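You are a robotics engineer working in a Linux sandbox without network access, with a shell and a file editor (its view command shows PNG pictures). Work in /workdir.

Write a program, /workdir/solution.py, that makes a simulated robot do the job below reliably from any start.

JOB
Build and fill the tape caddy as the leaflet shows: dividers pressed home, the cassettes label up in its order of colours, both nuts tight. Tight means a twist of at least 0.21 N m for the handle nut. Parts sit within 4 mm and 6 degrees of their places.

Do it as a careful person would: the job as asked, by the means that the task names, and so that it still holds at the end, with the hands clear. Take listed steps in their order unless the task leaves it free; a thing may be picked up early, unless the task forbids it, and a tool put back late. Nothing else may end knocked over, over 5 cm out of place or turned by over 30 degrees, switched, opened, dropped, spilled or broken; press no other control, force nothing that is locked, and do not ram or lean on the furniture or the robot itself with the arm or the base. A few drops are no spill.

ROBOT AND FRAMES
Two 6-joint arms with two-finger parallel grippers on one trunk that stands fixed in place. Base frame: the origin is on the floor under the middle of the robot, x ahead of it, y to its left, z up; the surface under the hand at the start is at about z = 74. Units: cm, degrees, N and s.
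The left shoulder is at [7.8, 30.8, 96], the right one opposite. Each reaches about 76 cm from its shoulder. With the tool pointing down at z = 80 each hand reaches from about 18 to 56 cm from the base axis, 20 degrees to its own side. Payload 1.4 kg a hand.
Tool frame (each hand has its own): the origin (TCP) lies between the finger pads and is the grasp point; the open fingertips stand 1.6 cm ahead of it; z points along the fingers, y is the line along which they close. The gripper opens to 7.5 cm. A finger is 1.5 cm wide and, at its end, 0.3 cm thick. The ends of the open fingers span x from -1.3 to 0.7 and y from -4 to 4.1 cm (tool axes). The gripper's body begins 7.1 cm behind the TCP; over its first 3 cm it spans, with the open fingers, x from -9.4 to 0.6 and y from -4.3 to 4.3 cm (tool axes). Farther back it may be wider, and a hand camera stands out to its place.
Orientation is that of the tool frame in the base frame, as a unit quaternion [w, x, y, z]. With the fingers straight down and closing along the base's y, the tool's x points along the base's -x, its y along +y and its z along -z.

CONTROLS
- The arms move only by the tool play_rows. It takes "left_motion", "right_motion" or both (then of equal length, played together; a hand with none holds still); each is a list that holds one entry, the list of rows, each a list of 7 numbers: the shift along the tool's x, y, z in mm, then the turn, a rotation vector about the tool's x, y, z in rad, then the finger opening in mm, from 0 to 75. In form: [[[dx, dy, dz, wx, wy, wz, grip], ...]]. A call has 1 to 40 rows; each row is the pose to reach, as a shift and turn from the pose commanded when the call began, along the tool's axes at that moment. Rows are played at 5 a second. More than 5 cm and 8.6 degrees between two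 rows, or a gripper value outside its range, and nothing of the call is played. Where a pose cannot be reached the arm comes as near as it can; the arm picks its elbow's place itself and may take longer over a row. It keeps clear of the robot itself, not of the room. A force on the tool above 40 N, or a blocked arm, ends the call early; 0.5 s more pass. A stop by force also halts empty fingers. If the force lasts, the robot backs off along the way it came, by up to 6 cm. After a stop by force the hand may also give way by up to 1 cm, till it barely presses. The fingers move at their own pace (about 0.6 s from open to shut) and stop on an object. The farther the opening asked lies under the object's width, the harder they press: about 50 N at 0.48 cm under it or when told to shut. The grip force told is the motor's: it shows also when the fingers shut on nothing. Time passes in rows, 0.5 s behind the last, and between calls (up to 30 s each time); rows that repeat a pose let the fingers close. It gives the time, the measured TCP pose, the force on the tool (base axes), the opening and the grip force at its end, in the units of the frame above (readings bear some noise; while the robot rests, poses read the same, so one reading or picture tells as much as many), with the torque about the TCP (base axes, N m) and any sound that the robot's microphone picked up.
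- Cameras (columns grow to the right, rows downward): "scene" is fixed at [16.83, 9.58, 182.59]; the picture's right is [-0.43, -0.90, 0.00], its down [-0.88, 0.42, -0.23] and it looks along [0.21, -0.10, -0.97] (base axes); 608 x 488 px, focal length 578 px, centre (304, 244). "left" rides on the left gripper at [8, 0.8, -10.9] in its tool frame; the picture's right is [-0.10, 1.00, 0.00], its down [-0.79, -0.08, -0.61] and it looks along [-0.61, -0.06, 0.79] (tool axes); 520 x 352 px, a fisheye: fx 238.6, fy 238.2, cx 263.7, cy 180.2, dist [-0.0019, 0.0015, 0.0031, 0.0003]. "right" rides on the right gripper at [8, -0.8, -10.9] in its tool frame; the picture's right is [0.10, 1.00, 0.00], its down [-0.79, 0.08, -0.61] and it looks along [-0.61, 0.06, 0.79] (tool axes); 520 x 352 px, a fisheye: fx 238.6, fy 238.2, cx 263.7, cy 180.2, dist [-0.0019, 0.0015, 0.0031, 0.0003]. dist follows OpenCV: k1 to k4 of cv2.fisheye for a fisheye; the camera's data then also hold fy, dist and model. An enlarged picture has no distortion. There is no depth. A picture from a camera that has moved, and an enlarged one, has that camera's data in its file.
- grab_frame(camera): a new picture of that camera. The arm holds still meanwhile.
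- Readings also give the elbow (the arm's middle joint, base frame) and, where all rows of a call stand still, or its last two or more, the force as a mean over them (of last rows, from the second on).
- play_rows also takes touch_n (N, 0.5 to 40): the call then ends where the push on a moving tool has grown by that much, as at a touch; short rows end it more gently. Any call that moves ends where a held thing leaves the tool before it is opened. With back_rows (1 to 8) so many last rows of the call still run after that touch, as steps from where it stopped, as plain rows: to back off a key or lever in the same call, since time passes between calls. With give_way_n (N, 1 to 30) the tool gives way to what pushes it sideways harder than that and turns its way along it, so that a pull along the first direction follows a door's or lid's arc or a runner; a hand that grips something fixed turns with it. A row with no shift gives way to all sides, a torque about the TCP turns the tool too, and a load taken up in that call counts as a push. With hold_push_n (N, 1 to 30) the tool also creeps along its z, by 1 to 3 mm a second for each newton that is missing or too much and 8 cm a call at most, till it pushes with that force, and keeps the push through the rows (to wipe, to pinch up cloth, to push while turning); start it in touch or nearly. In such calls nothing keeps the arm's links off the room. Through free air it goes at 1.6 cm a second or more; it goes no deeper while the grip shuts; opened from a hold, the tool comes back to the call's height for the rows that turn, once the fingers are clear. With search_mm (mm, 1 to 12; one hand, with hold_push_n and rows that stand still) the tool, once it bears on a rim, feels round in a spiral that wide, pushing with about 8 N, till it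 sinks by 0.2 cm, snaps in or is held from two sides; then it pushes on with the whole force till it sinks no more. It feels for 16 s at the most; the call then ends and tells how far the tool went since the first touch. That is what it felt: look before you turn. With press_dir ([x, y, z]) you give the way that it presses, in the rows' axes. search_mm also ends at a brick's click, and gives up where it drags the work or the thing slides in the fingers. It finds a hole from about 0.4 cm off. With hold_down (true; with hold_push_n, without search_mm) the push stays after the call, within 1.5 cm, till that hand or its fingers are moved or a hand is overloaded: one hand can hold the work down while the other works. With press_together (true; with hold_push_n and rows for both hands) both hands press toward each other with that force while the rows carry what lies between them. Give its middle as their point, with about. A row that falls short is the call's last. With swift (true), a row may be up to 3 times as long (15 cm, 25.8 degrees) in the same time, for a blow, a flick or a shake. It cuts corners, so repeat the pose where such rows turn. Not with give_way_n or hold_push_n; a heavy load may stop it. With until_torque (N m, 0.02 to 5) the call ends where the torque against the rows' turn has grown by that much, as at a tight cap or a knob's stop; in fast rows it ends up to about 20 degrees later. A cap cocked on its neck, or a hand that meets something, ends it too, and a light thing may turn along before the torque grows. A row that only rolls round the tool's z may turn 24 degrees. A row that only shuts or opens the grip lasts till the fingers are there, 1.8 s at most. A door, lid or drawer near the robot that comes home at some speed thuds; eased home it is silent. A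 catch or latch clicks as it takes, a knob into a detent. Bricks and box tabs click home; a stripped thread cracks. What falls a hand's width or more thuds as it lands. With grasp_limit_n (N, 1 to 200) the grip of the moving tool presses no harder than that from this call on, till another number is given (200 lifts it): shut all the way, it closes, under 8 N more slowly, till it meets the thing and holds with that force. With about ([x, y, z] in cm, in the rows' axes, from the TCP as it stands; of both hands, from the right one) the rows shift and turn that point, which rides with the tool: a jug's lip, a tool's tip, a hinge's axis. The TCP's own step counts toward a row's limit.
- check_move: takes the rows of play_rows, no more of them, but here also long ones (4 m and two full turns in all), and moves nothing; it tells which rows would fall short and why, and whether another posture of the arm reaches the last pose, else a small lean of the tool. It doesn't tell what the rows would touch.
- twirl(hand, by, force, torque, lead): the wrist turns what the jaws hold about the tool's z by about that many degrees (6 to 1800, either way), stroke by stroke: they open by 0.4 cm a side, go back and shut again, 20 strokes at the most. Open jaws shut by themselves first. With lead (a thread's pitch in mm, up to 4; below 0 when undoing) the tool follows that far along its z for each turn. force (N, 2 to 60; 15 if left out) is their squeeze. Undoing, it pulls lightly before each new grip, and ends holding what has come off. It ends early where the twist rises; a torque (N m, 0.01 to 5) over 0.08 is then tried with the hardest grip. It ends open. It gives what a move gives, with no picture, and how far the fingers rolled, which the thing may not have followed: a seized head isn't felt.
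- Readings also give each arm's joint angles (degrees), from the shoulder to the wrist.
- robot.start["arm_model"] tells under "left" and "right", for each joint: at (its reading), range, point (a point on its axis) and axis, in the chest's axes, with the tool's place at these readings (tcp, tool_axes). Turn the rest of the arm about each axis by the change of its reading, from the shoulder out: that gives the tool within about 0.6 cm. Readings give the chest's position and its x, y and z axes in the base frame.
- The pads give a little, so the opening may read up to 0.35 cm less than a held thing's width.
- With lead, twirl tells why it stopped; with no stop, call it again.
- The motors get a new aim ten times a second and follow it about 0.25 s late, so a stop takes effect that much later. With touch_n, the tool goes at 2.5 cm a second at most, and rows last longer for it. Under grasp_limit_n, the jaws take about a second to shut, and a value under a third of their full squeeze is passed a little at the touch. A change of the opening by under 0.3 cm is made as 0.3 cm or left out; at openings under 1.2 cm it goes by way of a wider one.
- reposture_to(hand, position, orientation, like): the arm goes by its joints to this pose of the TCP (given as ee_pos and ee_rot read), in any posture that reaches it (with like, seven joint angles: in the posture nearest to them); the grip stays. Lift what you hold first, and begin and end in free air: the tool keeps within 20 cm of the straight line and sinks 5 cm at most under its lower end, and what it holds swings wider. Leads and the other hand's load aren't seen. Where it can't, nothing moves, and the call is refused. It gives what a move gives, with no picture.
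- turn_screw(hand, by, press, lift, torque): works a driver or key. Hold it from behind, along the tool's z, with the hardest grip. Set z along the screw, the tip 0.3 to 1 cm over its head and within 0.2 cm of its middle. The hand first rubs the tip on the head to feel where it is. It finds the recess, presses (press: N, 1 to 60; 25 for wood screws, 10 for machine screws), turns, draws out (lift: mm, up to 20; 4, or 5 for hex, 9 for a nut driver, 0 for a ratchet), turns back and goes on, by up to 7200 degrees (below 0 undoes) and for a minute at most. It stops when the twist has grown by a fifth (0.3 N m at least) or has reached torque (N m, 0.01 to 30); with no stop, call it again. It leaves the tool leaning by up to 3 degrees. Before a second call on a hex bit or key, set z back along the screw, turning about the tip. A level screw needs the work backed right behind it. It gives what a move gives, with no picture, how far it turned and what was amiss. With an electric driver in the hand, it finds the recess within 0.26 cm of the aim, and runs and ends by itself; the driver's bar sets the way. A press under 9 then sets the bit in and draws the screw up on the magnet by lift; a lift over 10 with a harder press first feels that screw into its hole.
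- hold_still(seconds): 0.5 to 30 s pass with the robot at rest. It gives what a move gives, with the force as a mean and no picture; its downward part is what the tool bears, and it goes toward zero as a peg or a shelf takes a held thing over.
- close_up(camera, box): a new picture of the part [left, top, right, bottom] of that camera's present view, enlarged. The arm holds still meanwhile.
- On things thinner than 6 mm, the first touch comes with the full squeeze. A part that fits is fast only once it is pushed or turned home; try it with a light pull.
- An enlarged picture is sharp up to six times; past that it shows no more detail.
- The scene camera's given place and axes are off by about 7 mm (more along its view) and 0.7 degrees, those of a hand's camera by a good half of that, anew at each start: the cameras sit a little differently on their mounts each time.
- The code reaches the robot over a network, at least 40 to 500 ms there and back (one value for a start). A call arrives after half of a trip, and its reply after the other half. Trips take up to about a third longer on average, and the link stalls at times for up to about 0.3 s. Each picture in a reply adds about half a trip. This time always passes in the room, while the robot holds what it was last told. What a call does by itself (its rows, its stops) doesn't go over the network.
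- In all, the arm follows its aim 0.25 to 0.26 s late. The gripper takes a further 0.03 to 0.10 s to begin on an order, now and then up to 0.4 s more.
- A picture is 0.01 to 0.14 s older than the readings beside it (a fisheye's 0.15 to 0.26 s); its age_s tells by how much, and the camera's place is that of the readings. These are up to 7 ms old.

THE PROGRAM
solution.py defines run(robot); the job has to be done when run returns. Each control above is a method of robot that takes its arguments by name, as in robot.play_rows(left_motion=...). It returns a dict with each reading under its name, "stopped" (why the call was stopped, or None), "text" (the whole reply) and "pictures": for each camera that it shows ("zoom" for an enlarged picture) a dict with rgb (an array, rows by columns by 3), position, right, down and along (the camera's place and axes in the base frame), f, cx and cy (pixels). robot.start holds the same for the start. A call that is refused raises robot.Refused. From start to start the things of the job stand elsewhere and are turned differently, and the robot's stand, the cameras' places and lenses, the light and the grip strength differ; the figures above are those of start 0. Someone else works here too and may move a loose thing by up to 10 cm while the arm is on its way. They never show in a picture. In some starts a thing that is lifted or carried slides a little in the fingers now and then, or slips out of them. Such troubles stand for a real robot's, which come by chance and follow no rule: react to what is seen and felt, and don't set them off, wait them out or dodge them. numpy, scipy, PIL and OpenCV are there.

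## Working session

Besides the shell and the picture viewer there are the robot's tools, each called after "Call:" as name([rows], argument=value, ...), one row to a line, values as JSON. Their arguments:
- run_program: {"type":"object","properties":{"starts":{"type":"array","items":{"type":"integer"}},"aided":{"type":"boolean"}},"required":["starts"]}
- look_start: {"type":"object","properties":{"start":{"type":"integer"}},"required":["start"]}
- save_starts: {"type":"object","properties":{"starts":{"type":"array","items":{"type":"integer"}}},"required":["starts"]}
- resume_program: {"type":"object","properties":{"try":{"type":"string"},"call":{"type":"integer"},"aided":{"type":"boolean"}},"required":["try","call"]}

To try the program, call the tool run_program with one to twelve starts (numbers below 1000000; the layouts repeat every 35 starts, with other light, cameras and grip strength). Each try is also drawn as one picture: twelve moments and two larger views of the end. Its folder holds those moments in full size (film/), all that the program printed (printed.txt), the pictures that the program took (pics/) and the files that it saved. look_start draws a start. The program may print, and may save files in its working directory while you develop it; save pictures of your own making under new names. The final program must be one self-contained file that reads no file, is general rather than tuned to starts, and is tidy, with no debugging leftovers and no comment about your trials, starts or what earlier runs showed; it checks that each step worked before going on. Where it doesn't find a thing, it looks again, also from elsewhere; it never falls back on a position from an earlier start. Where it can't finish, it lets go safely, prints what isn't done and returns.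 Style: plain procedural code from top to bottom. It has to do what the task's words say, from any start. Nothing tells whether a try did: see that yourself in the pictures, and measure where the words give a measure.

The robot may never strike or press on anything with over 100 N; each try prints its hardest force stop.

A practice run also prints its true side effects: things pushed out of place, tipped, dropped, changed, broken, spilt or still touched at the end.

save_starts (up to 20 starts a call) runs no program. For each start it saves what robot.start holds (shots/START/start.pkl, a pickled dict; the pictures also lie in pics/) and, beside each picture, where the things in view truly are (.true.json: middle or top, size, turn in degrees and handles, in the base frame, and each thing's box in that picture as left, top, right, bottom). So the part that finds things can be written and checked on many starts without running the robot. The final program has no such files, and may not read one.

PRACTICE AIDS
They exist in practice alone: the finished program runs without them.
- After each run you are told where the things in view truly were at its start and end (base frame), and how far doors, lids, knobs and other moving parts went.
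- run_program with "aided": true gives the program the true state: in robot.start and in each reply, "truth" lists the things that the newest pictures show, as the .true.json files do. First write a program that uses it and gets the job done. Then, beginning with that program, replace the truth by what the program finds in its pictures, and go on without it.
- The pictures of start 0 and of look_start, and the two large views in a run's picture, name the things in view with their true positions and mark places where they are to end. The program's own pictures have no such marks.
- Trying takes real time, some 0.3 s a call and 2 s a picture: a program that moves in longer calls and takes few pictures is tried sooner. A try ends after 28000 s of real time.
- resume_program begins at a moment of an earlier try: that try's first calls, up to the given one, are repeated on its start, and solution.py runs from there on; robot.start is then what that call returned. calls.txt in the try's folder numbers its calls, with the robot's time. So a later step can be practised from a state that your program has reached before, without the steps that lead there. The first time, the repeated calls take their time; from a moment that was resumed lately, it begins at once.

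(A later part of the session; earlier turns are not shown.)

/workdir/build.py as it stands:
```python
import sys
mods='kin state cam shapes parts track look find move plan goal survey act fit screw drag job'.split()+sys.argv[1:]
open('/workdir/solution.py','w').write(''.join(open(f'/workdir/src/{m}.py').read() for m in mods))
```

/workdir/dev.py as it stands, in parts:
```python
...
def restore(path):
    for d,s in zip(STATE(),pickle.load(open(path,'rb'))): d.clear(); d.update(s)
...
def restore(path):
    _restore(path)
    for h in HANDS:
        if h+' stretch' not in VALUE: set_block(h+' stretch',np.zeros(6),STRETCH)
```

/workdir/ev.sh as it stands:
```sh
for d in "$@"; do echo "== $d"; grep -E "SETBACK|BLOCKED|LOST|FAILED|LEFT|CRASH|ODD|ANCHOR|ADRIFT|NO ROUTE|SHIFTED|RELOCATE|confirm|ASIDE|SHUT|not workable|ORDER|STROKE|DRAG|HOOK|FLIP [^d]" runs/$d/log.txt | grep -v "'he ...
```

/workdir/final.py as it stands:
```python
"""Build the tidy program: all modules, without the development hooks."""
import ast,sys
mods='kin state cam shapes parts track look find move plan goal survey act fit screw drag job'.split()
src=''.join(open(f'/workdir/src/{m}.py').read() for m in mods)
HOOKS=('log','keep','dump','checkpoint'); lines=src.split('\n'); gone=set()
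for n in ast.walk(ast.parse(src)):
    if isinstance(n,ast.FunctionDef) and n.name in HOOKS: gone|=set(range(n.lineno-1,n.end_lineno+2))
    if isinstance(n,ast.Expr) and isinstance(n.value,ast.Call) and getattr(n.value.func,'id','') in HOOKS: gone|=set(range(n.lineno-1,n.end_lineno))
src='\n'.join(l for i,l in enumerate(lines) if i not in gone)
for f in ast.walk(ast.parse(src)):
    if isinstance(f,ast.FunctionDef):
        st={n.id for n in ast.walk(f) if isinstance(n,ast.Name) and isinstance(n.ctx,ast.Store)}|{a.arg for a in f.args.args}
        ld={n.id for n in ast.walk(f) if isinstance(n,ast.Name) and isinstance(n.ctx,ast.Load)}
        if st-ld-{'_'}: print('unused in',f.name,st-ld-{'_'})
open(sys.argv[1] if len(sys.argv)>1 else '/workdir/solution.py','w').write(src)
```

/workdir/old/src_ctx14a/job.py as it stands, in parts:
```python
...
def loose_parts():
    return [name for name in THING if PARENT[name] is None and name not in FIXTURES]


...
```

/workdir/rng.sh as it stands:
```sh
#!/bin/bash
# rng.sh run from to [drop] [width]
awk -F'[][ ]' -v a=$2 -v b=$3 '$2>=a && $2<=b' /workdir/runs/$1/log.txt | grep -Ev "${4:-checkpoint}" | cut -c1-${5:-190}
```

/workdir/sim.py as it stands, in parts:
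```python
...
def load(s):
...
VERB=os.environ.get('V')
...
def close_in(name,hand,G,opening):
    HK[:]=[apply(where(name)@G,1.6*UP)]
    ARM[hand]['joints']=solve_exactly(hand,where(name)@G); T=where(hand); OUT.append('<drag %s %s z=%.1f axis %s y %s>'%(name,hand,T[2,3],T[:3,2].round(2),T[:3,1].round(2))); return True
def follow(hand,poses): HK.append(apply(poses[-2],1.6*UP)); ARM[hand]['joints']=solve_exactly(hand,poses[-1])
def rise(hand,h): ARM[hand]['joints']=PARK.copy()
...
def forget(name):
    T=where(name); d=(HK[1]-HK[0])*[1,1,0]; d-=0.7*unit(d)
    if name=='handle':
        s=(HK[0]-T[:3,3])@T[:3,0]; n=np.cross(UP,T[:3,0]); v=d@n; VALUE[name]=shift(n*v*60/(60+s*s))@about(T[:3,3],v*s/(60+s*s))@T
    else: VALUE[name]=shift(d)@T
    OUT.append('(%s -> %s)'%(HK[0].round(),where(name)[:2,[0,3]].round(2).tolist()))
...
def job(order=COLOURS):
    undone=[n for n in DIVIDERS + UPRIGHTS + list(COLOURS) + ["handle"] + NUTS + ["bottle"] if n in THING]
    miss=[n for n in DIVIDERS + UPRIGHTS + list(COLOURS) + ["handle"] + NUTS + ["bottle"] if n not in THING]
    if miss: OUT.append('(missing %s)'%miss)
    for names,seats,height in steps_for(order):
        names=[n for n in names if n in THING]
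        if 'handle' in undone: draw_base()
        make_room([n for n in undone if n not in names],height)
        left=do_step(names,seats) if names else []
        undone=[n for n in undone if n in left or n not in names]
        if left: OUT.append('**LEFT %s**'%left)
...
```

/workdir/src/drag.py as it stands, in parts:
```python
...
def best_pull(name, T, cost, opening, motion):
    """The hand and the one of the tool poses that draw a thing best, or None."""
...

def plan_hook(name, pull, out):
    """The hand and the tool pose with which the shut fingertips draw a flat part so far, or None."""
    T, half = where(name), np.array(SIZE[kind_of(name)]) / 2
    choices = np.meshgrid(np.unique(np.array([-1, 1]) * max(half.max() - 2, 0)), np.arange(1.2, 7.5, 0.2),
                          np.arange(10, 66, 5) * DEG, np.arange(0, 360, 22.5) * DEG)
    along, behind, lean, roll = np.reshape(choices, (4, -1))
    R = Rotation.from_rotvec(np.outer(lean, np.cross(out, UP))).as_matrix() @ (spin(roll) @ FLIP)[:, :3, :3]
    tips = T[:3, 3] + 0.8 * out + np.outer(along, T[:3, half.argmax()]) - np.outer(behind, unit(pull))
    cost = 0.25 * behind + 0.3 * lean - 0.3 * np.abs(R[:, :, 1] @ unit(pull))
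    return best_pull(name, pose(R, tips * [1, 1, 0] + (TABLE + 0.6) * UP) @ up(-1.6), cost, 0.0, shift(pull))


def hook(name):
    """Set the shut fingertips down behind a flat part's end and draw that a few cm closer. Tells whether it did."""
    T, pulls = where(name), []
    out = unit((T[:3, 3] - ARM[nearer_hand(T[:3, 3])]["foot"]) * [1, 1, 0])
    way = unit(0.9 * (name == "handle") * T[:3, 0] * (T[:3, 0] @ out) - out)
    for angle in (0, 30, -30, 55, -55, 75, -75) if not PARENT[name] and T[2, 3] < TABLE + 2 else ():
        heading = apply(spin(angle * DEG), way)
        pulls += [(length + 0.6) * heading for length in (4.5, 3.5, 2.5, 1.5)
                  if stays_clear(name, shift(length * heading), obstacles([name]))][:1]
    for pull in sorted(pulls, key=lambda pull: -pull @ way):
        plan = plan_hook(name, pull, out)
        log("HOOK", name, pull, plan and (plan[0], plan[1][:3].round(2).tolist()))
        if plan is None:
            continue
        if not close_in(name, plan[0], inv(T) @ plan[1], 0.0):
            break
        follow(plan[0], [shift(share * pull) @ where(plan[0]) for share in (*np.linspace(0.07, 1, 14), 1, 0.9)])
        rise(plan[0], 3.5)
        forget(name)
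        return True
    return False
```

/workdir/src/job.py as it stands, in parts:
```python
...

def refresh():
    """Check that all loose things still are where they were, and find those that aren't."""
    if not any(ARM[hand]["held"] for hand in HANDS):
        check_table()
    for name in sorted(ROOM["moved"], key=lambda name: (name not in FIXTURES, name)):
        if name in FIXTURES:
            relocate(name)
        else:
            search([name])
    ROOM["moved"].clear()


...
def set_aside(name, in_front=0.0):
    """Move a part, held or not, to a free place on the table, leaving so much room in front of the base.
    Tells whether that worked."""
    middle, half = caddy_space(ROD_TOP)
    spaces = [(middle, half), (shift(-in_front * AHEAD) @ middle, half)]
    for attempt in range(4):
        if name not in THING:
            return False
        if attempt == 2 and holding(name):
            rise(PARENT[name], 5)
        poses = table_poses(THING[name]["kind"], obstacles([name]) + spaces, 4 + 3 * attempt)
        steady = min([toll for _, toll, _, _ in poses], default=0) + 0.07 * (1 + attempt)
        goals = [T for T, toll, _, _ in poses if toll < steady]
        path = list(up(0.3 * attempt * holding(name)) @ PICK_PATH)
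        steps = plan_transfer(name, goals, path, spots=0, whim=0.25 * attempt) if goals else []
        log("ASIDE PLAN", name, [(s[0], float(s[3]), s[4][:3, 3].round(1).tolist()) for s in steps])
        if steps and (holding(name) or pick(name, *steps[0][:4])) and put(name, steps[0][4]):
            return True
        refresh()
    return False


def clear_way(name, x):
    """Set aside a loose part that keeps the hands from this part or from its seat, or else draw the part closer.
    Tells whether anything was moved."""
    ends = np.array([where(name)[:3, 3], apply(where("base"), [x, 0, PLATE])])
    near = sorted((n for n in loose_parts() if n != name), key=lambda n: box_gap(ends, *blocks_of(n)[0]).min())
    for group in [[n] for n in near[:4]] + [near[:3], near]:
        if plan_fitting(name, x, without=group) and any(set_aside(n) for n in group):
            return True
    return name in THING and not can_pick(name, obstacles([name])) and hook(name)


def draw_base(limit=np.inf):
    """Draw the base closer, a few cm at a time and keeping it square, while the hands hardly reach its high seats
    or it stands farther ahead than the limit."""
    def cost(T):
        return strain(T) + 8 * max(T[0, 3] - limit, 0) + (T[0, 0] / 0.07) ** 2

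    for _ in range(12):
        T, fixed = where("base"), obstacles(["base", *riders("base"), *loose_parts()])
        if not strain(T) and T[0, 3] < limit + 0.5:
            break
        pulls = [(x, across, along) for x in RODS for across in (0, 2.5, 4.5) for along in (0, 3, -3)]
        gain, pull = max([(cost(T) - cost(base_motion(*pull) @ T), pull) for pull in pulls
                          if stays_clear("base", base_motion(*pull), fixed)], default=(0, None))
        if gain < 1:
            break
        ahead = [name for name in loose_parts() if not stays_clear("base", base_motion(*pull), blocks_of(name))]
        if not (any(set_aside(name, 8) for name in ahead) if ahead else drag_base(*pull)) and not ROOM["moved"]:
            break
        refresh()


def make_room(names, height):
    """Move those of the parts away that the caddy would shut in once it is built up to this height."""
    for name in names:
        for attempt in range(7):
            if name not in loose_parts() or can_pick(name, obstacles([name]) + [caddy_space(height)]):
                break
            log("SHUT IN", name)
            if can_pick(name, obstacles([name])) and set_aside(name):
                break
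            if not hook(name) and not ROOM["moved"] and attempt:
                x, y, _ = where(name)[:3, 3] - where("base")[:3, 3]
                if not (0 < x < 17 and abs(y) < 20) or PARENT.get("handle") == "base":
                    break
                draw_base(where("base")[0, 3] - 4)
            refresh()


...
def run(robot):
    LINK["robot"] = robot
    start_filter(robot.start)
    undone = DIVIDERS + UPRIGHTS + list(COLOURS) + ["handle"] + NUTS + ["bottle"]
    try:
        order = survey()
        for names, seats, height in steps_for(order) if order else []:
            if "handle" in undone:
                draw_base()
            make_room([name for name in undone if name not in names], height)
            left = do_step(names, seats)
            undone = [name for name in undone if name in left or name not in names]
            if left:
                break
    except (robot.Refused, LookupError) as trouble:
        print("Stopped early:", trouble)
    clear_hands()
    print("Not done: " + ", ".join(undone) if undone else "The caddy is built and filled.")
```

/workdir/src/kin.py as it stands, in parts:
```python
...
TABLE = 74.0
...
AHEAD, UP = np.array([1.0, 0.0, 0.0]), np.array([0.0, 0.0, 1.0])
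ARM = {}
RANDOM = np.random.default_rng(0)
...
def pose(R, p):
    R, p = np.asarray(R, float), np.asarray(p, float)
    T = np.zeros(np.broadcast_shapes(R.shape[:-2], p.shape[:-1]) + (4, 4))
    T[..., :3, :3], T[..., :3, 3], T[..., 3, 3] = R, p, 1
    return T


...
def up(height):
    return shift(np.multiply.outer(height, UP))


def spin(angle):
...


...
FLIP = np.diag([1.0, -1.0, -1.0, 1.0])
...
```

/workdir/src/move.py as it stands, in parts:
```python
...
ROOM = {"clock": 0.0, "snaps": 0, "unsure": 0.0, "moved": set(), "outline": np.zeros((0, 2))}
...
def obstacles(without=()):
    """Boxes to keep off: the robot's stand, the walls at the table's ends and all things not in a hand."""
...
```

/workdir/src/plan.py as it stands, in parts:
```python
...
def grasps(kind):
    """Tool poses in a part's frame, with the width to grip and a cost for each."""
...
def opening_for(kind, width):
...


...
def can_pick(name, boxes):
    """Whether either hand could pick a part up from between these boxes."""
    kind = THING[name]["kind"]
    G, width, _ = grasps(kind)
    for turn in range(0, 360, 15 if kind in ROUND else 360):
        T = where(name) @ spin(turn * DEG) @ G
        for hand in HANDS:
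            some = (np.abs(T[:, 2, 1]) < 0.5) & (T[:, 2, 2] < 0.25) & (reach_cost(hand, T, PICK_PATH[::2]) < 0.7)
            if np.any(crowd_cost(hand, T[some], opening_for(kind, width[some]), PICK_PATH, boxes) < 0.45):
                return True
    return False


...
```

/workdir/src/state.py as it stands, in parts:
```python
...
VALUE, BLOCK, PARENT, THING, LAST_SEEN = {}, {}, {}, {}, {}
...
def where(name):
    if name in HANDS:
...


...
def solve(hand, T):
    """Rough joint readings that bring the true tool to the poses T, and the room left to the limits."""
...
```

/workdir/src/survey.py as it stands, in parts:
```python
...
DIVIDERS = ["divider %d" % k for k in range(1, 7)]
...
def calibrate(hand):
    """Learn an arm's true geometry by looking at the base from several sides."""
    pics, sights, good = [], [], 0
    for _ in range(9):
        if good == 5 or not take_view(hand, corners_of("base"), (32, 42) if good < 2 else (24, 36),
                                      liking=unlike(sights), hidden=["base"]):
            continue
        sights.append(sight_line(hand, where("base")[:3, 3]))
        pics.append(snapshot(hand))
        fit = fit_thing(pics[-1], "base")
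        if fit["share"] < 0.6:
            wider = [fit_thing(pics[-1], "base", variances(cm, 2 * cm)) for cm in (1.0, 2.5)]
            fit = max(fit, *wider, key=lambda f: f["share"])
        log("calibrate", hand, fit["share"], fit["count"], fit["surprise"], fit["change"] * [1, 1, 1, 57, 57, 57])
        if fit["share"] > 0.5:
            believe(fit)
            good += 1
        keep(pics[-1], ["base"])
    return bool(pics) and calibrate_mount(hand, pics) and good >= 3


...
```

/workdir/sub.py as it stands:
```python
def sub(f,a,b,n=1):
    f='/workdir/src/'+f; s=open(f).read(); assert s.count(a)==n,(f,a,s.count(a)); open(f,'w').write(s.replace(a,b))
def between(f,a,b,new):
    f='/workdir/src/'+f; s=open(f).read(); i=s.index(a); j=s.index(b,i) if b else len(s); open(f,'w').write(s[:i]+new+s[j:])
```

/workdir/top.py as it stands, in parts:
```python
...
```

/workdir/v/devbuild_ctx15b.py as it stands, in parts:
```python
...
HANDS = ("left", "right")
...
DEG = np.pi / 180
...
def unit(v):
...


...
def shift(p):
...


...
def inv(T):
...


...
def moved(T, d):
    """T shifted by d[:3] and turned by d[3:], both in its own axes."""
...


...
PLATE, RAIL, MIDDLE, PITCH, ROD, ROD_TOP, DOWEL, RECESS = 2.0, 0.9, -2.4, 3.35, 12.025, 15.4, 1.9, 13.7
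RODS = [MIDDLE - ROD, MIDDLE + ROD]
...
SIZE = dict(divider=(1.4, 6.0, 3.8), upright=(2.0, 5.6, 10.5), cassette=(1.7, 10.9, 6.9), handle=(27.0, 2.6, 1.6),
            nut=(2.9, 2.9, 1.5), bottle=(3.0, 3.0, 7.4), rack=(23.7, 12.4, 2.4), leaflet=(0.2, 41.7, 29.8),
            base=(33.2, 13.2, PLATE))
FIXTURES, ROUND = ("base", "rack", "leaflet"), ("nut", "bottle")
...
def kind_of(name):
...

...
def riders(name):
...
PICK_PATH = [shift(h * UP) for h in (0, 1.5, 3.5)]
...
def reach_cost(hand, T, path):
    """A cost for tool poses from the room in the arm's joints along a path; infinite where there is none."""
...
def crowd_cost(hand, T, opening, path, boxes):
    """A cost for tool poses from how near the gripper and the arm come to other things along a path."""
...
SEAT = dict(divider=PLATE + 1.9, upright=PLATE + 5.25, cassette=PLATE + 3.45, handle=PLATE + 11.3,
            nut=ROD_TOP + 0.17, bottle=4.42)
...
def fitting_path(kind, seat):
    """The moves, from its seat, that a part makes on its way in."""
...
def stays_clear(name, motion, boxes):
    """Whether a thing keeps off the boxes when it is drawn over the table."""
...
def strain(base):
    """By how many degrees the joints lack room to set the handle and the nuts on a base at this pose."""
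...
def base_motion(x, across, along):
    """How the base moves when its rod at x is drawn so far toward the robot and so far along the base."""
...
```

```bash
cd /workdir && cat > e.py <<'EOF'
exec(open('dev.py').read())
restore('runs/043_start23/state0461.pkl')
hand='right'; foot=ARM[hand]['foot']; n=200000; out=AHEAD*1.0
for h in (0.6,0.8,1.0,1.2):
    lean, yaw, roll = np.radians(RANDOM.uniform([40, -10, 0], [75, 10, 360], (n, 3))).T
    R = (spin(yaw) @ pose(Rotation.from_rotvec(np.outer(lean, np.cross(out, UP))).as_matrix(), 0 * UP) @ spin(roll) @ FLIP)[:, :3, :3]
    r=RANDOM.uniform(70,80,n)
    T=pose(R,np.column_stack([foot[0]+r,foot[1]+0*r,TABLE+h+0*r]))@up(-1.6)
    for path in (PICK_PATH,PICK_PATH[:2]):
        c=reach_cost(hand,T,path); ok=np.isfinite(c)
        c[ok]+=crowd_cost(hand,T[ok],np.zeros(ok.sum()),path,[])
        k=np.argmax(np.where(np.isfinite(c),r,0)); print(h,r[k].round(1),np.degrees([lean[k],yaw[k],roll[k]]).round(),np.degrees(solve(hand,T[k])[0]).round(),solve(hand,T[k])[1])
print(VALUE['right stretch'],VALUE['right foot'][:3,3],np.degrees(VALUE['right zero']))
restore('runs/043_start29/state1385.pkl'); print(LAST_SEEN, where('leaflet')[:3])
EOF
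python e.py; sed -n '/^def inverse/,/^def gravity/p' src/kin.py; ./rng.sh 043_start29 1355 1385 "track scene|guesses|holes" 170 | head -50
```

```text
0.6 75.7 [ 65.  -9. 102.] [-2. 95. 26. -6. 97. 80.] 1.6074639558186732
0.6 75.7 [ 65.  -9. 102.] [-2. 95. 26. -6. 97. 80.] 1.6074639558186732
0.8 75.9 [65. -9. 91.] [-2. 96. 26. -7. 97. 90.] 1.6569454031679527
0.8 75.9 [65. -9. 91.] [-2. 96. 26. -7. 97. 90.] 1.6569454031679527
1.0 76.1 [ 66. -10.  91.] [-1. 96. 27. -9. 98. 91.] 1.8284366068809277
1.0 76.1 [ 66. -10.  91.] [-1. 96. 27. -9. 98. 91.] 1.8284366068809277
1.2 76.1 [ 68.   8. 269.] [  2.  96.  28. -12.  86. -92.] 2.328705869981846
1.2 76.1 [ 68.   8. 269.] [  2.  96.  28. -12.  86. -92.] 2.328705869981846
[0. 0. 0. 0. 0. 0.] [  6.013 -30.054  91.742] [-0.112  0.088 -0.49   1.233 -1.067  1.604]
{'nut 1': array([76.929, 11.05 , 74.   ])} [[ 0.867  0.085  0.49  83.706]
 [-0.068  0.996 -0.053 -6.943]
 [-0.493  0.013  0.87  87.224]]
def inverse(hand, T, zero=0.0):
    """Joint readings for tool poses of any leading shape, and the degrees left to the nearest limit."""
    a = ARM[hand]
    R = T[..., :3, :3]
    W = T[..., :3, 3] + R @ a["wrist"] - a["foot"] * [1, 1, 0]
    az = np.arctan2(W[..., 1], W[..., 0])
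    c, s = np.cos(az), np.sin(az)
    z, x = R[..., 2], R[..., 0]
    zr, zn = z[..., 0] * c + z[..., 1] * s, -z[..., 0] * s + z[..., 1] * c
    pitch = np.arctan2(zr, z[..., 2]) % (2 * np.pi)
    r = np.hypot(W[..., 0], W[..., 1]) - a["drop"] * np.sin(pitch) - a["out"]
    h = W[..., 2] - a["drop"] * np.cos(pitch) - a["height"]
    d = np.hypot(r, h)
    elbow = np.arccos(np.clip((d * d - a["upper"] ** 2 - a["fore"] ** 2) / (2 * a["upper"] * a["fore"]), -1, 1))
    q2 = np.arctan2(r, h) - np.arctan2(a["fore"] * np.sin(elbow), a["upper"] + a["fore"] * np.cos(elbow))
    q3 = elbow + a["bend"]
    ahead = np.stack([-np.cos(pitch) * c, -np.cos(pitch) * s, np.sin(pitch)], -1)
    roll = np.arctan2(-np.sum(x * np.cross(ahead, z), -1), -np.sum(x * ahead, -1))
    q = np.stack([az * a["side"], q2, q3, pitch - q2 - q3,
                  np.pi / 2 - a["side"] * np.arcsin(np.clip(zn, -1, 1)), -a["side"] * roll], -1) - zero
    room = np.degrees(np.minimum(q - a["range"][:, 0], a["range"][:, 1] - q).min(-1))
    return q, np.minimum(room, (a["upper"] + a["fore"] - d) * 6)


def gravity_torques(hand, q):
[1355 1904s 144] DONE nut 2
[1355 1904s 144] checkpoint 
[1356 1904s 146] COST 4.87
[1356 1904s 146] PLAN nut 1 0 [('left', 2.9, [33.0, -7.5, 74.8]), ('right', 2.9, [53.5, -17.2, 89.6])]
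[1359 1910s 147] track left nut 1 share 0.893 28 surprise 3.83 [-0.02  0.23 -0.13  0.18  0.12  0.06] 
[1361 1912s 147] track left nut 1 share 0.873 79 surprise 1.53 [ 0.03  0.06 -0.05 -0.08 -0.05  0.08] 
[1361 1912s 147] settled 0 0.0548 [-4.2  1.5  0.8]
[1365 1916s 147] track left nut 1 share 0.982 109 surprise 1.72 [ 0.05  0.04 -0.02 -0.05 -0.18  0.06] 
[1365 1916s 147] settled 0 0.103 [-3.6  0.5  1.8]
[1366 1918s 147] gripped nut 1 2.9 2.9
[1368 1920s 147] track left nut 1 share 0.921 76 surprise 1.32 [ 0.02  0.01  0.07  0.13 -0.22  0.  ] 
[1369 1924s 147] play_rows ODD {'stopped': 'stopped in row 8 (left hand): the held thing left the tool; the commanded pose is now the measured one', 'heard': 'thud'}
[1371 1926s 147] NO ROUTE left
[1371 1926s 147] LOST nut 1
[1375 1929s 149] marks nut 1 [0.56 0.48 0.34 0.54 0.41 0.48 0.3  0.37 0.24 0.29]
[1376 1929s 150] marks nut 1 [ 0.02  0.08  0.06  0.04  0.02 -0.16 -0.1  -0.08 -0.14 -0.2 ]
[1377 1929s 151] marks nut 1 [ 0.1   0.08  0.06  0.08  0.06 -0.08 -0.06 -0.08 -0.06  0.28]
[1382 1945s 154] marks nut 1 [0.31 0.28 0.25 0.3  0.21 0.25 0.26 0.2  0.23 0.06]
[1383 1945s 155] marks nut 1 [0.38 0.78 0.2  0.34 0.3  0.16 0.19 0.19 0.25 0.24]
[1385 1957s 156] COST inf
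[1385 1957s 156] PLAN nut 1 0 []
[1385 1957s 156] FAILED nut 1
[1385 1957s 156] LOST nut 1
[1385 1957s 156] checkpoint 
```

```bash
cd /workdir && cat > e.py <<'EOF'
from sub import *
between('drag.py','def plan_hook','def hook','''def plan_hook(name, pull, out):
    """The hand and the tool pose with which the shut fingertips draw a flat part so far, or None."""
    T, half, n = where(name), np.array(SIZE[kind_of(name)]) / 2, 30000
    lean, yaw, roll = np.radians(RANDOM.uniform([10, -45, 0], [68, 45, 360], (n, 3))).T
    R = (spin(yaw) @ pose(Rotation.from_rotvec(np.outer(lean, np.cross(out, UP))).as_matrix(), 0 * UP)
         @ spin(roll) @ FLIP)[:, :3, :3]
    along, behind = RANDOM.choice([-1, 1], n) * max(half.max() - 2.5, 0), RANDOM.uniform(1.2, 7.5, n)
    tips = T[:3, 3] + R[:, :, 2] + np.outer(along, T[:3, half.argmax()]) - np.outer(behind, unit(pull))
    cost = 0.25 * behind + 0.3 * lean - 0.3 * np.abs(R[:, :, 1] @ unit(pull))
    return best_pull(name, pose(R, tips * [1, 1, 0] + (TABLE + 0.6) * UP) @ up(-1.6), cost, 0.0, shift(pull))


''')
sub('drag.py','''    """Set the shut fingertips down behind a flat part's end and draw that a few cm closer. Tells whether it did."""''',
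'''    """Set the shut fingertips down behind a flat part's end and draw that a few cm closer.
    Tells whether there was a way to try that."""''')
sub('drag.py','''        if not close_in(name, plan[0], inv(T) @ plan[1], 0.0):
            break
        follow(plan[0], [shift(share * pull) @ where(plan[0]) for share in (*np.linspace(0.07, 1, 14), 1, 0.9)])
        rise(plan[0], 3.5)
        forget(name)
''','''        if close_in(name, plan[0], inv(T) @ plan[1], 0.0):
            follow(plan[0], [shift(share * pull) @ where(plan[0]) for share in (*np.linspace(0.07, 1, 14), 1, 0.9)])
            rise(plan[0], 3.5)
            forget(name)
''')
sub('job.py','''and not can_pick(name, obstacles([name])) and hook(name)''','''and not can_pick(name, obstacles([name])) and draw_closer(name)''')
sub('job.py','''def make_room(names, height):''','''def draw_closer(name):
    """Draw a part closer, or else the base if that stands before it. Tells whether that may have helped."""
    if hook(name):
        return True
    before, (x, y, _) = where("base")[0, 3], (where(name) - where("base"))[:3, 3]
    if 0 < x < 24 and abs(y) < 24 and before > 40 and PARENT.get("handle") != "base":
        draw_base(before - 4)
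    return where("base")[0, 3] < before - 0.5


def make_room(names, height):''')
between('job.py','''            if can_pick(name, obstacles([name])) and set_aside(name):''','''            refresh()


def install''','''            if can_pick(name, obstacles([name])) and set_aside(name) or name in loose_parts() and not draw_closer(name):
                break
''')
sub('job.py','make_room([name for name in undone if name not in names], height)','make_room([name for name in undone if name not in names or name in DIVIDERS], height)')
sub('devjob.py','make_room([name for name in undone if name not in names], height)','make_room([name for name in undone if name not in names or name in DIVIDERS], height)')
sub('plan.py','''    kind = THING[name]["kind"]
    G, width, _ = grasps(kind)
    for turn''','''    kind, boxes = THING[name]["kind"], [(T, half + 0.1) for T, half in boxes]
    G, width, _ = grasps(kind)
    for turn''')
sub('plan.py','''if np.any(crowd_cost(hand, T[some], opening_for(kind, width[some]), PICK_PATH, boxes) < 0.45):''','''if np.isfinite(crowd_cost(hand, T[some], opening_for(kind, width[some]), PICK_PATH, boxes)).any():''')
EOF
python e.py; sed -i 's/make_room(\[n for n in undone if n not in names\]/make_room([n for n in undone if n not in names or n in DIVIDERS]/' sim.py; sed -n '/^def make_room/,/^def install/p' src/job.py; export OMP_NUM_THREADS=1 OPENBLAS_NUM_THREADS=1; timeout 500 python sim.py 23 | cut -c1-2500
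```

```text
def make_room(names, height):
    """Move those of the parts away that the caddy would shut in once it is built up to this height."""
    for name in names:
        for attempt in range(7):
            if name not in loose_parts() or can_pick(name, obstacles([name]) + [caddy_space(height)]):
                break
            log("SHUT IN", name)
            if can_pick(name, obstacles([name])) and set_aside(name) or name in loose_parts() and not draw_closer(name):
                break
            refresh()


def install(name, x, insist):
23 [54.  4.] **SHUT IN divider 4** <drag divider 4 right z=75.7 axis [ 0.68  0.23 -0.69] y [0.51 0.53 0.68]> ([69. -6. 75.] -> [[0.0, 66.5], [0.0, 5.04]]) **SHUT IN divider 4** <aside divider 4 [('left', 3.8, [37.5, -10.5, 74.7])]> div2:rrr0.0 div2:rr0.0 div2:r0.0 div1:rr0.0 div1:r0.0 div5:ll0.0 div5:l0.0 div3:rl0.0 div3:l0.0 div4:lr0.0 div4:r0.0 div6:rrl0.0 div6:rl0.0 div6:l0.0 upr2:r0.0 upr1:l0.0 gre:l0.0 red:l0.0 blu:l0.0 yel:l0.0 pur:l0.0 ora:l0.0 bla:l0.0 han:r0.0 nut2:r0.0 [r 110/35] nut1:l0.0 [l 120/25] bot:r0.0 t 26
```

```bash
cd /workdir && cat > e.py <<'EOF'
from sub import *
sub('job.py','''            if can_pick(name, obstacles([name])) and set_aside(name) or name in loose_parts() and not draw_closer(name):
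                break
''','''            if can_pick(name, obstacles([name])) and set_aside(name):
                break
            if name in loose_parts() and not draw_closer(name) and not ROOM["moved"]:
                break
''')
sub('job.py','''        for attempt in range(7):
            if name not in loose''','''        for _ in range(9):
            if name not in loose''')
EOF
python e.py; ls v/world* | wc -l; export OMP_NUM_THREADS=1 OPENBLAS_NUM_THREADS=1; (timeout 570 python sim.py $(seq 0 2 34) > v/sim0.txt 2>&1 &) ; timeout 570 python sim.py $(seq 1 2 34) > v/sim1.txt 2>&1; sleep 5; cat v/sim0.txt v/sim1.txt | sed -E 's/ [a-z]{3}[0-9]?:[lr]+0.0//g; s/axis \[[^]]*\] y \[[^]]*\]//g; s/\[\([^>]*>/>/g' | cut -c1-700
```

```text
20
0 [45. -1.] (missing ['divider 5', 'divider 6']) [r 200/0] [l 200/0] t 29
2 [55.  6.] <drag base left z=82.0 > <aside bottle > <drag base left z=79.6 > <aside nut 2 > <drag base left z=82.0 > <aside divider 1 > <drag base left z=82.0 > <drag base left z=82.0 > **SHUT IN divider 4** <drag divider 4 right z=75.7 > ([ 77. -22.  75.] -> [[0.0, 69.84], [-0.0, -16.31]]) **SHUT IN divider 4** <drag divider 4 right z=75.8 > ([ 76. -17.  75.] -> [[0.0, 65.65], [-0.0, -14.95]]) [r 130/50] [l 140/25] t 52
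4 [55. -0.] (missing ['divider 5', 'divider 6']) [l 200/5] [r 120/60] t 25
6 [48. -2.] (missing ['divider 5', 'divider 6']) [l 200/5] [r 200/5] t 19
8 [56. -6.] (missing ['divider 6']) [l 130/65] [r 170/15] t 24
10 [54.  5.] [l 200/5] [r 120/65] t 28
12 [52.  8.] **SHUT IN nut 1** <aside nut 1 > [l 200/5] [r 100/30] t 28
14 [48. -1.] [l 160/15] [r 200/5] t 35
16 [50. -2.] **SHUT IN bottle** <aside bottle > [r 170/15] [l 160/25] t 22
18 [50.  9.] (missing ['divider 6', 'nut 1', 'nut 2']) t 20
20 [60.  1.] <drag base left z=79.7 > [l 130/50] [r 110/35] t 24
22 [46.  7.] [r 200/5] [l 200/0] t 26
24 [45. -1.] [l 200/0] [r 200/5] t 26
Traceback (most recent call last):
  File "/workdir/sim.py", line 56, in <module>
    load(s); OUT.clear(); t0=time.time(); job()
    ~~~~^^^
  File "/workdir/sim.py", line 5, in load
    room=dict(ROOM); f=sorted(glob.glob(f'runs/0[2-9]?_start{s}/state00??.pkl'),key=lambda f:(-int(f[5:8]),f)); restore(f[0] if f and int(f[0][5:8])>25 else f'v/world{s}.pkl'); ROOM.update(clock=0,snaps=0,unsure=0.0,planned=[],moved=set()); LAST_SEEN.clear()
                                                                                                                ~~~~~~~^^^^^^^^^^^^^^^^^^^^^^^^^^^^^^^^^^^^^^^^^^^^^^^^^^^^^^^^
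  File "<string>", line 90, in restore
  File "<string>", line 85, in restore
FileNotFoundError: [Errno 2] No such file or directory: 'v/world26.pkl'
1 [57. -6.] (missing ['nut 1', 'nut 2']) **SHUT IN divider 4** <aside divider 4 > t 20
3 [50. -1.] [l 180/15] [r 150/15] t 27
5 [54. -1.] (missing ['divider 5', 'divider 6']) **SHUT IN handle** <aside handle > **SHUT IN bottle** <aside bottle > **SHUT IN nut 1** <aside nut 1 > [l 140/25] [r 120/30] t 23
7 [49.  3.] (missing ['divider 6', 'nut 1', 'nut 2']) t 15
9 [47. -0.] (missing ['divider 5', 'divider 6']) [r 200/5] [l 200/0] t 24
11 [51. 11.] **SHUT IN handle** <drag handle left z=76.0 > ([69. 24. 75.] -> [[0.25, 64.57], [-0.97, 13.31]]) **SHUT IN handle** <drag handle left z=76.1 > ([64. 26. 75.] -> [[0.32, 64.21], [-0.95, 13.21]]) **SHUT IN handle** <aside handle > [l 100/30] [l 200/5] t 27
13 [49. -1.] [l 200/5] [r 170/15] t 26
15 [48. -0.] [l 200/5] [r 200/5] t 29
17 [50. -1.] **SHUT IN nut 1** <aside nut 1 > [l 180/15] [r 200/10] t 31
19 [49. -1.] (missing ['divider 5', 'divider 6', 'nut 2']) [l 180/10] t 18
21 [47.  5.] **SHUT IN nut 1** <aside nut 1 > [l 200/0] [r 160/15] t 28
23 [54.  4.] **SHUT IN divider 4** <drag divider 4 right z=75.8 > ([69. -5. 75.] -> [[0.0, 66.5], [0.0, 5.04]]) **SHUT IN divider 4** <aside divider 4 > [r 110/35] [l 120/25] t 25
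25 [62. -0.] <aside divider 6 > <drag base right z=79.6 > han:0.0 **FAILED handle** han:0.0 **FAILED handle** han:0.0 **FAILED handle** han:0.0 **FAILED handle** **LEFT ['handle']** [l 90/50] [r 110/50] t 64
27 [50. -6.] **SHUT IN divider 1** <drag divider 1 right z=75.8 > ([70. -8. 75.] -> [[0.0, 61.77], [-0.0, -10.3]]) **SHUT IN divider 1** <aside divider 1 > [r 160/15] [l 160/15] t 27
29 [52. -6.] [l 150/20] [r 150/15] t 27
31 [51. -1.] [l 120/25] [r 200/5] t 21
Traceback (most recent call last):
  File "/workdir/sim.py", line 56, in <module>
    load(s); OUT.clear(); t0=time.time(); job()
    ~~~~^^^
  File "/workdir/sim.py", line 5, in load
    room=dict(ROOM); f=sorted(glob.glob(f'runs/0[2-9]?_start{s}/state00??.pkl'),key=lambda f:(-int(f[5:8]),f)); restore(f[0] if f and int(f[0][5:8])>25 else f'v/world{s}.pkl'); ROOM.update(clock=0,snaps=0,unsure=0.0,planned=[],moved=set()); LAST_SEEN.clear()
                                                                                                                ~~~~~~~^^^^^^^^^^^^^^^^^^^^^^^^^^^^^^^^^^^^^^^^^^^^^^^^^^^^^^^^
  File "<string>", line 90, in restore
  File "<string>", line 85, in restore
FileNotFoundError: [Errno 2] No such file or directory: 'v/world33.pkl'
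```

```bash
cd /workdir && export OMP_NUM_THREADS=1 OPENBLAS_NUM_THREADS=1; ./ev.sh 043_start25 | cut -c1-170 | head -70; f=$(ls runs/043_start25/state00*.pkl | head -1); python top.py $f > /dev/null; V=1 python sim.py 25 | grep -v "^COST\|DONE" | cut -c1-200 | grep -v "PLAN divider\|PLAN [a-z]* 0 \[(" | head -20
```

```text
== 043_start25
[46 88s 15] ORDER ok missing []
[46 88s 19] ASIDE PLAN divider 6 [('left', 3.8, [39.0, 46.5, 74.7])]
[74 138s 25] DRAG 9.62 2.5 3 ('right', array([[-0.5 ,  0.02,  0.87, 62.41],
[89 170s 35] RELOCATE base scene [0.87 0.87 0.86 0.86 0.85 0.85 0.85 0.85 0.85 0.85 0.85 0.85]
[90 170s 40] ASIDE PLAN upright 1 [('right', 5.6, [39.0, -33.0, 75.0])]
[122 237s 45] ASIDE PLAN divider 4 [('right', 3.8, [48.0, -21.0, 74.7])]
[149 281s 50] DRAG -14.4 4.5 3 ('left', array([[-0.57,  0.09,  0.82, 62.11],
[163 310s 61] RELOCATE base scene [0.89 0.89 0.89 0.89 0.89 0.89 0.89 0.89 0.89 0.89 0.89 0.89]
[164 310s 65] ASIDE PLAN divider 4 [('right', 6.0, [48.0, -21.0, 74.7])]
[190 361s 71] ASIDE PLAN divider 4 [('right', 6.0, [48.0, -21.0, 74.7])]
[214 394s 77] ASIDE PLAN divider 4 [('right', 6.0, [48.0, -21.0, 74.7])]
[239 429s 83] ASIDE PLAN divider 4 [('right', 6.0, [48.0, -21.0, 74.7])]
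[264 464s 88] ASIDE PLAN divider 4 [('right', 6.0, [48.0, -21.0, 74.7])]
[289 499s 94] ASIDE PLAN divider 4 [('right', 6.0, [48.0, -21.0, 74.7])]
[314 534s 100] ASIDE PLAN divider 4 [('right', 6.0, [48.0, -21.0, 74.7])]
[636 1054s 129] BLOCKED divider 1 1.11
[1361 2214s 189] not workable
[1361 2214s 189] SETBACK fit
[1392 2257s 192] not workable
[1392 2257s 192] SETBACK fit
[1392 2257s 192] ASIDE PLAN handle [('left', 2.6, [40.5, 1.5, 74.8])]
[1454 2354s 197] BLOCKED handle 3
[1480 2390s 199] BLOCKED handle 2.63
[1495 2412s 199] BLOCKED handle 2.76
[1519 2448s 200] BLOCKED handle 2.34
[1589 2547s 205] STROKE left 110 -0.819 [-0.57  0.    1.22]
[1884 3068s 214] STROKE right 130 -0.5 [-0.87  0.    1.05]
[1895 3087s 215] STROKE right 130 -0.5 [-0.87  0.    1.05]
[1937 3173s 217] STROKE right 130 -0.5 [-0.87  0.    1.05]
DRAG 9.62 2.5 3 ('right', array([[-0.5  ,  0.021,  0.866, 62.317],
       [ 0.011,  1.   , -0.019, -6.908],
       [-0.866, -0.   , -0.5  , 79.575],
       [ 0.   ,  0.   ,  0.   ,  1.   ]]))
PLAN upright 2 0 [('right', 2.0, [60.6, -9.7, 81.3])]
PLAN upright 1 0 [('left', 2.0, [64.0, 14.1, 81.2])]
PLAN handle 0 []
FAILED handle
PLAN handle 0 []
FAILED handle
PLAN handle 0 []
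FAILED handle
PLAN handle 0 []
FAILED handle
PLAN nut 2 0 [('left', 2.9, [64.0, 14.1, 89.6])]
PLAN nut 1 0 [('right', 2.9, [60.6, -9.7, 89.6])]
25 [62. -0.] <aside divider 6 [('left', 3.8, [39.0, 46.5, 74.7])]> <drag base right z=79.6 axis [ 0.87 -0.02 -0.5 ] y [ 0.02  1.   -0.  ]> div4:rr0.0 div4:r0.0 div5:lr0.0 div5:r0.0 div3:rl0.0 div3:l0.
```

View /workdir/v/top.png

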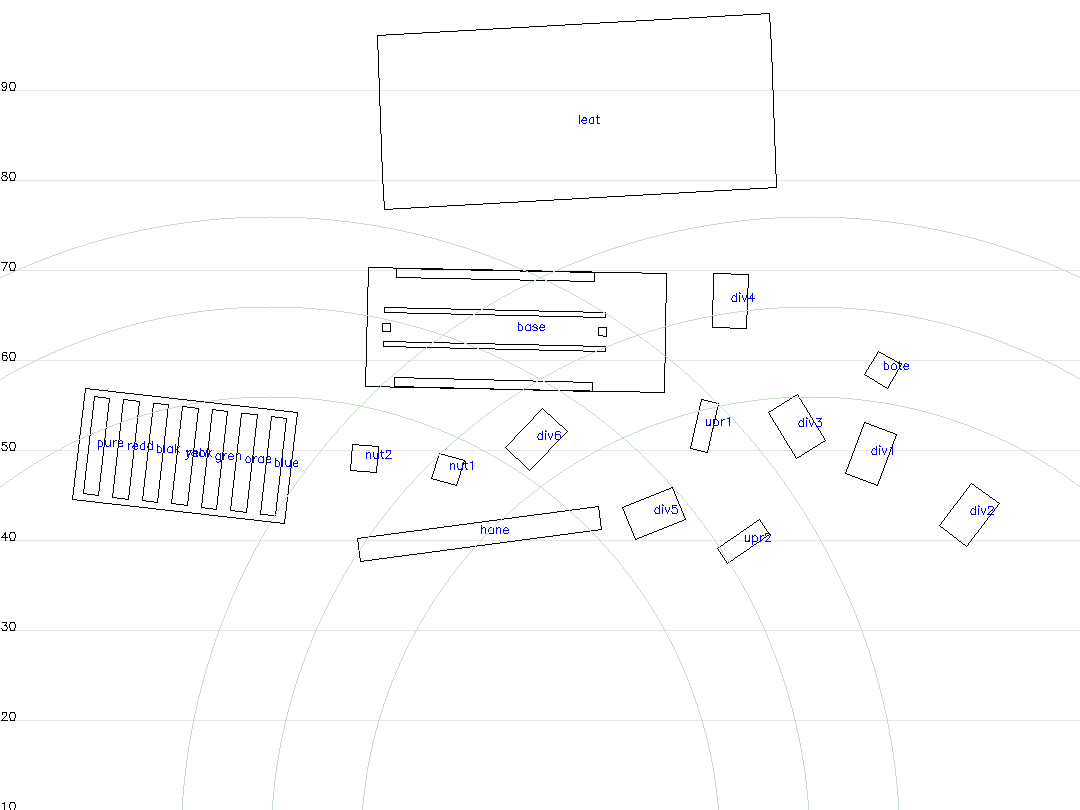

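```bash
cd /workdir && export OMP_NUM_THREADS=1 OPENBLAS_NUM_THREADS=1; cat > e.py <<'EOF'
__name__='x'
exec(open('sim.py').read())
load(25); VERB=1
def lacks(base):
    lack = []
    for kind, x in (("handle", MIDDLE), ("nut", RODS[0]), ("nut", RODS[1])):
        (G, width, _), seat = grasps(kind), base @ shift([x, 0, SEAT[kind]])
        goals = seat @ spin(np.arange(0, 360, 20 if kind in ROUND else 360) * DEG)
        T = np.array(fitting_path(kind, seat))[:, None, None] @ goals[:, None] @ G[(width > 2) & (G[:, 2, 2] < -0.7)]
        lack.append(12 - max(solve(hand, T)[1].min(0).max() for hand in HANDS))
    return np.array(lack)
T=where('base')
for d in range(0,14,2): print(d,lacks(shift([-d,0,0])@T))
draw_base()
T=where('base'); print(T[:3],lacks(T))
fixed=obstacles(["base", *riders("base"), *loose_parts()])
for pull in [(x, across, along) for x in RODS for across in (0, 2.5, 4.5) for along in (0, 3, -3)]:
    M=base_motion(*pull); print(pull,stays_clear('base',M,fixed),lacks(M@T),((M@T)[0,0]/0.07)**2)
EOF
python e.py
```

```text
0 [33.874 -0.917  9.312]
2 [ 22.089 -11.07   -0.144]
4 [ 10.321 -21.071  -9.406]
6 [ -1.428 -31.004 -18.455]
8 [ -4.193 -40.65  -27.269]
10 [-10.75  -42.136 -35.822]
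12 [-20.784 -43.545 -42.209]
COST 2.3
ASIDE PLAN divider 6 [('left', 3.8, [39.0, 46.5, 74.7])]
DRAG 9.62 2.5 3 ('right', array([[-0.5  ,  0.021,  0.866, 62.317],
       [ 0.011,  1.   , -0.019, -6.908],
       [-0.866, -0.   , -0.5  , 79.575],
       [ 0.   ,  0.   ,  0.   ,  1.   ]]))
[[-0.142  0.99   0.    61.992]
 [-0.99  -0.142 -0.    -0.193]
 [ 0.    -0.     1.    74.   ]] [ 2.796  0.325 -6.222]
(-14.425, 0, 0) True [ 2.796  0.325 -6.222] 4.103509085746486
(-14.425, 0, 3) True [  1.77    5.797 -13.928] 4.103509085746486
(-14.425, 0, -3) True [ 4.912 -4.159 -0.905] 4.103509085746486
(-14.425, 2.5, 0) True [19.988 -8.484 -9.964] 0.1553819553834602
(-14.425, 2.5, 3) True [ 17.981  -9.553 -20.625] 0.1553819553834602
(-14.425, 2.5, -3) True [ 21.982 -10.433   1.398] 0.1553819553834602
(-14.425, 4.5, 0) True [ 10.358 -26.156 -12.291] 0.838686664122379
(-14.425, 4.5, 3) True [  6.777 -24.925 -17.146] 0.838686664122379
(-14.425, 4.5, -3) True [ 13.946 -24.406  -3.769] 0.838686664122379
(9.625, 0, 0) True [ 2.796  0.325 -6.222] 4.103509085746486
(9.625, 0, 3) True [  1.77    5.797 -13.928] 4.103509085746486
(9.625, 0, -3) True [ 4.912 -4.159 -0.905] 4.103509085746486
(9.625, 2.5, 0) True [ -4.991   0.235 -26.366] 13.81291245228643
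(9.625, 2.5, 3) True [ -8.63    0.931 -31.429] 13.81291245228643
(9.625, 2.5, -3) True [ -0.267   1.878 -17.087] 13.81291245228643
(9.625, 4.5, 0) True [-22.805   8.638 -29.023] 25.31449256668219
(9.625, 4.5, 3) True [-27.084   7.685 -40.562] 25.31449256668219
(9.625, 4.5, -3) True [-17.406   7.908 -16.8  ] 25.31449256668219
```

```bash
cd /workdir && export OMP_NUM_THREADS=1 OPENBLAS_NUM_THREADS=1; cat > e.py <<'EOF'
from sub import *
sub('job.py','''(shift(-in_front * AHEAD) @ middle, half)]''','''(shift(-in_front * AHEAD) @ middle, half + [in_front, 0, 0])]''')
sub('job.py','''set_aside(name, 8)''','''set_aside(name, 9)''')
sub('job.py','''        return strain(T) + 8 * max(T[0, 3] - limit, 0) + (T[0, 0] / 0.07) ** 2

''','''        return 0.5 * strain(T) + 8 * max(T[0, 3] - limit, 0) + (T[0, 0] / 0.07) ** 2

    needed = next((cm for cm in range(14) if not strain(shift(-cm * AHEAD) @ where("base"))), 0)
    limit = min(limit, where("base")[0, 3] - needed - 1.5) if needed else limit
''')
between('job.py','def draw_closer','def make_room','''def ease_base(nearest):
    """Draw the base a little closer, unless it is that near already or has the handle on. Tells whether it did."""
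    before = where("base")[0, 3]
    if before > nearest and PARENT.get("handle") != "base":
        draw_base(before - 4)
    return where("base")[0, 3] < before - 0.5


def draw_closer(name):
    """Draw a part closer, or else the base if that stands before it. Tells whether that may have helped."""
    x, y, _ = (where(name) - where("base"))[:3, 3]
    return hook(name) or 0 < x < 24 and abs(y) < 24 and ease_base(40)


''')
sub('job.py','''    return name in THING and not can_pick(name, obstacles([name])) and draw_closer(name)''',
'''    return name in THING and (ease_base(51) if can_pick(name, obstacles([name])) else draw_closer(name))''')
sub('job.py','''    """Set aside a loose part that keeps the hands from this part or from its seat, or else draw the part closer.
    Tells whether anything was moved."""''','''    """Set aside a loose part that keeps the hands from this part or from its seat, or else draw the part or the
    base closer. Tells whether anything was moved."""''')
EOF
python e.py; sed -i "s/if f and int(f\[0\]\[5:8\])>25 else/if f and int(f[0][5:8])>25 else/" sim.py; (timeout 570 python sim.py 2 20 28 > v/sim0.txt 2>&1 &) ; timeout 570 python sim.py 25 1 30 > v/sim1.txt 2>&1; sleep 20; cat v/sim0.txt v/sim1.txt | sed -E 's/ [a-z]{3}[0-9]?:[lr]+0.0//g; s/axis \[[^]]*\] y \[[^]]*\]//g; s/\[\([^>]*>/>/g' | cut -c1-900
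```

```text
2 [53.  5.] <drag base left z=83.0 > <drag base left z=82.0 > <aside divider 1 > <aside nut 2 > <drag base left z=82.0 > <aside bottle > <drag base left z=79.6 > <drag base left z=82.0 > <drag base left z=79.6 > **SHUT IN divider 4** <drag divider 4 right z=75.7 > ([ 76. -14.  75.] -> [[0.0, 70.96], [-0.0, -23.43]]) [r 120/30] [l 150/15] t 59
20 [58. -2.] <aside divider 2 > <drag base left z=79.7 > <drag base right z=79.7 > [l 120/45] [r 140/25] t 34
25 [56. -5.] <aside divider 4 > <aside divider 6 > <drag base right z=79.7 > <aside upright 1 > <drag base left z=79.6 > <aside divider 5 > <drag base right z=79.6 > [l 130/70] [r 140/20] t 45
1 [57. -6.] (missing ['nut 1', 'nut 2']) **SHUT IN divider 4** <aside divider 4 > t 20
30 [50.  1.] **SHUT IN handle** <drag handle left z=76.0 > ([64. 19. 75.] -> [[-0.1, 62.42], [1.0, 4.81]]) [l 180/10] [r 140/20] t 23
```

```bash
cd /workdir && python final.py v/final.py && python lint.py v/final.py; python build.py devrun devjob
```

```text
unused globals: []
long lines [] lines 3045
```

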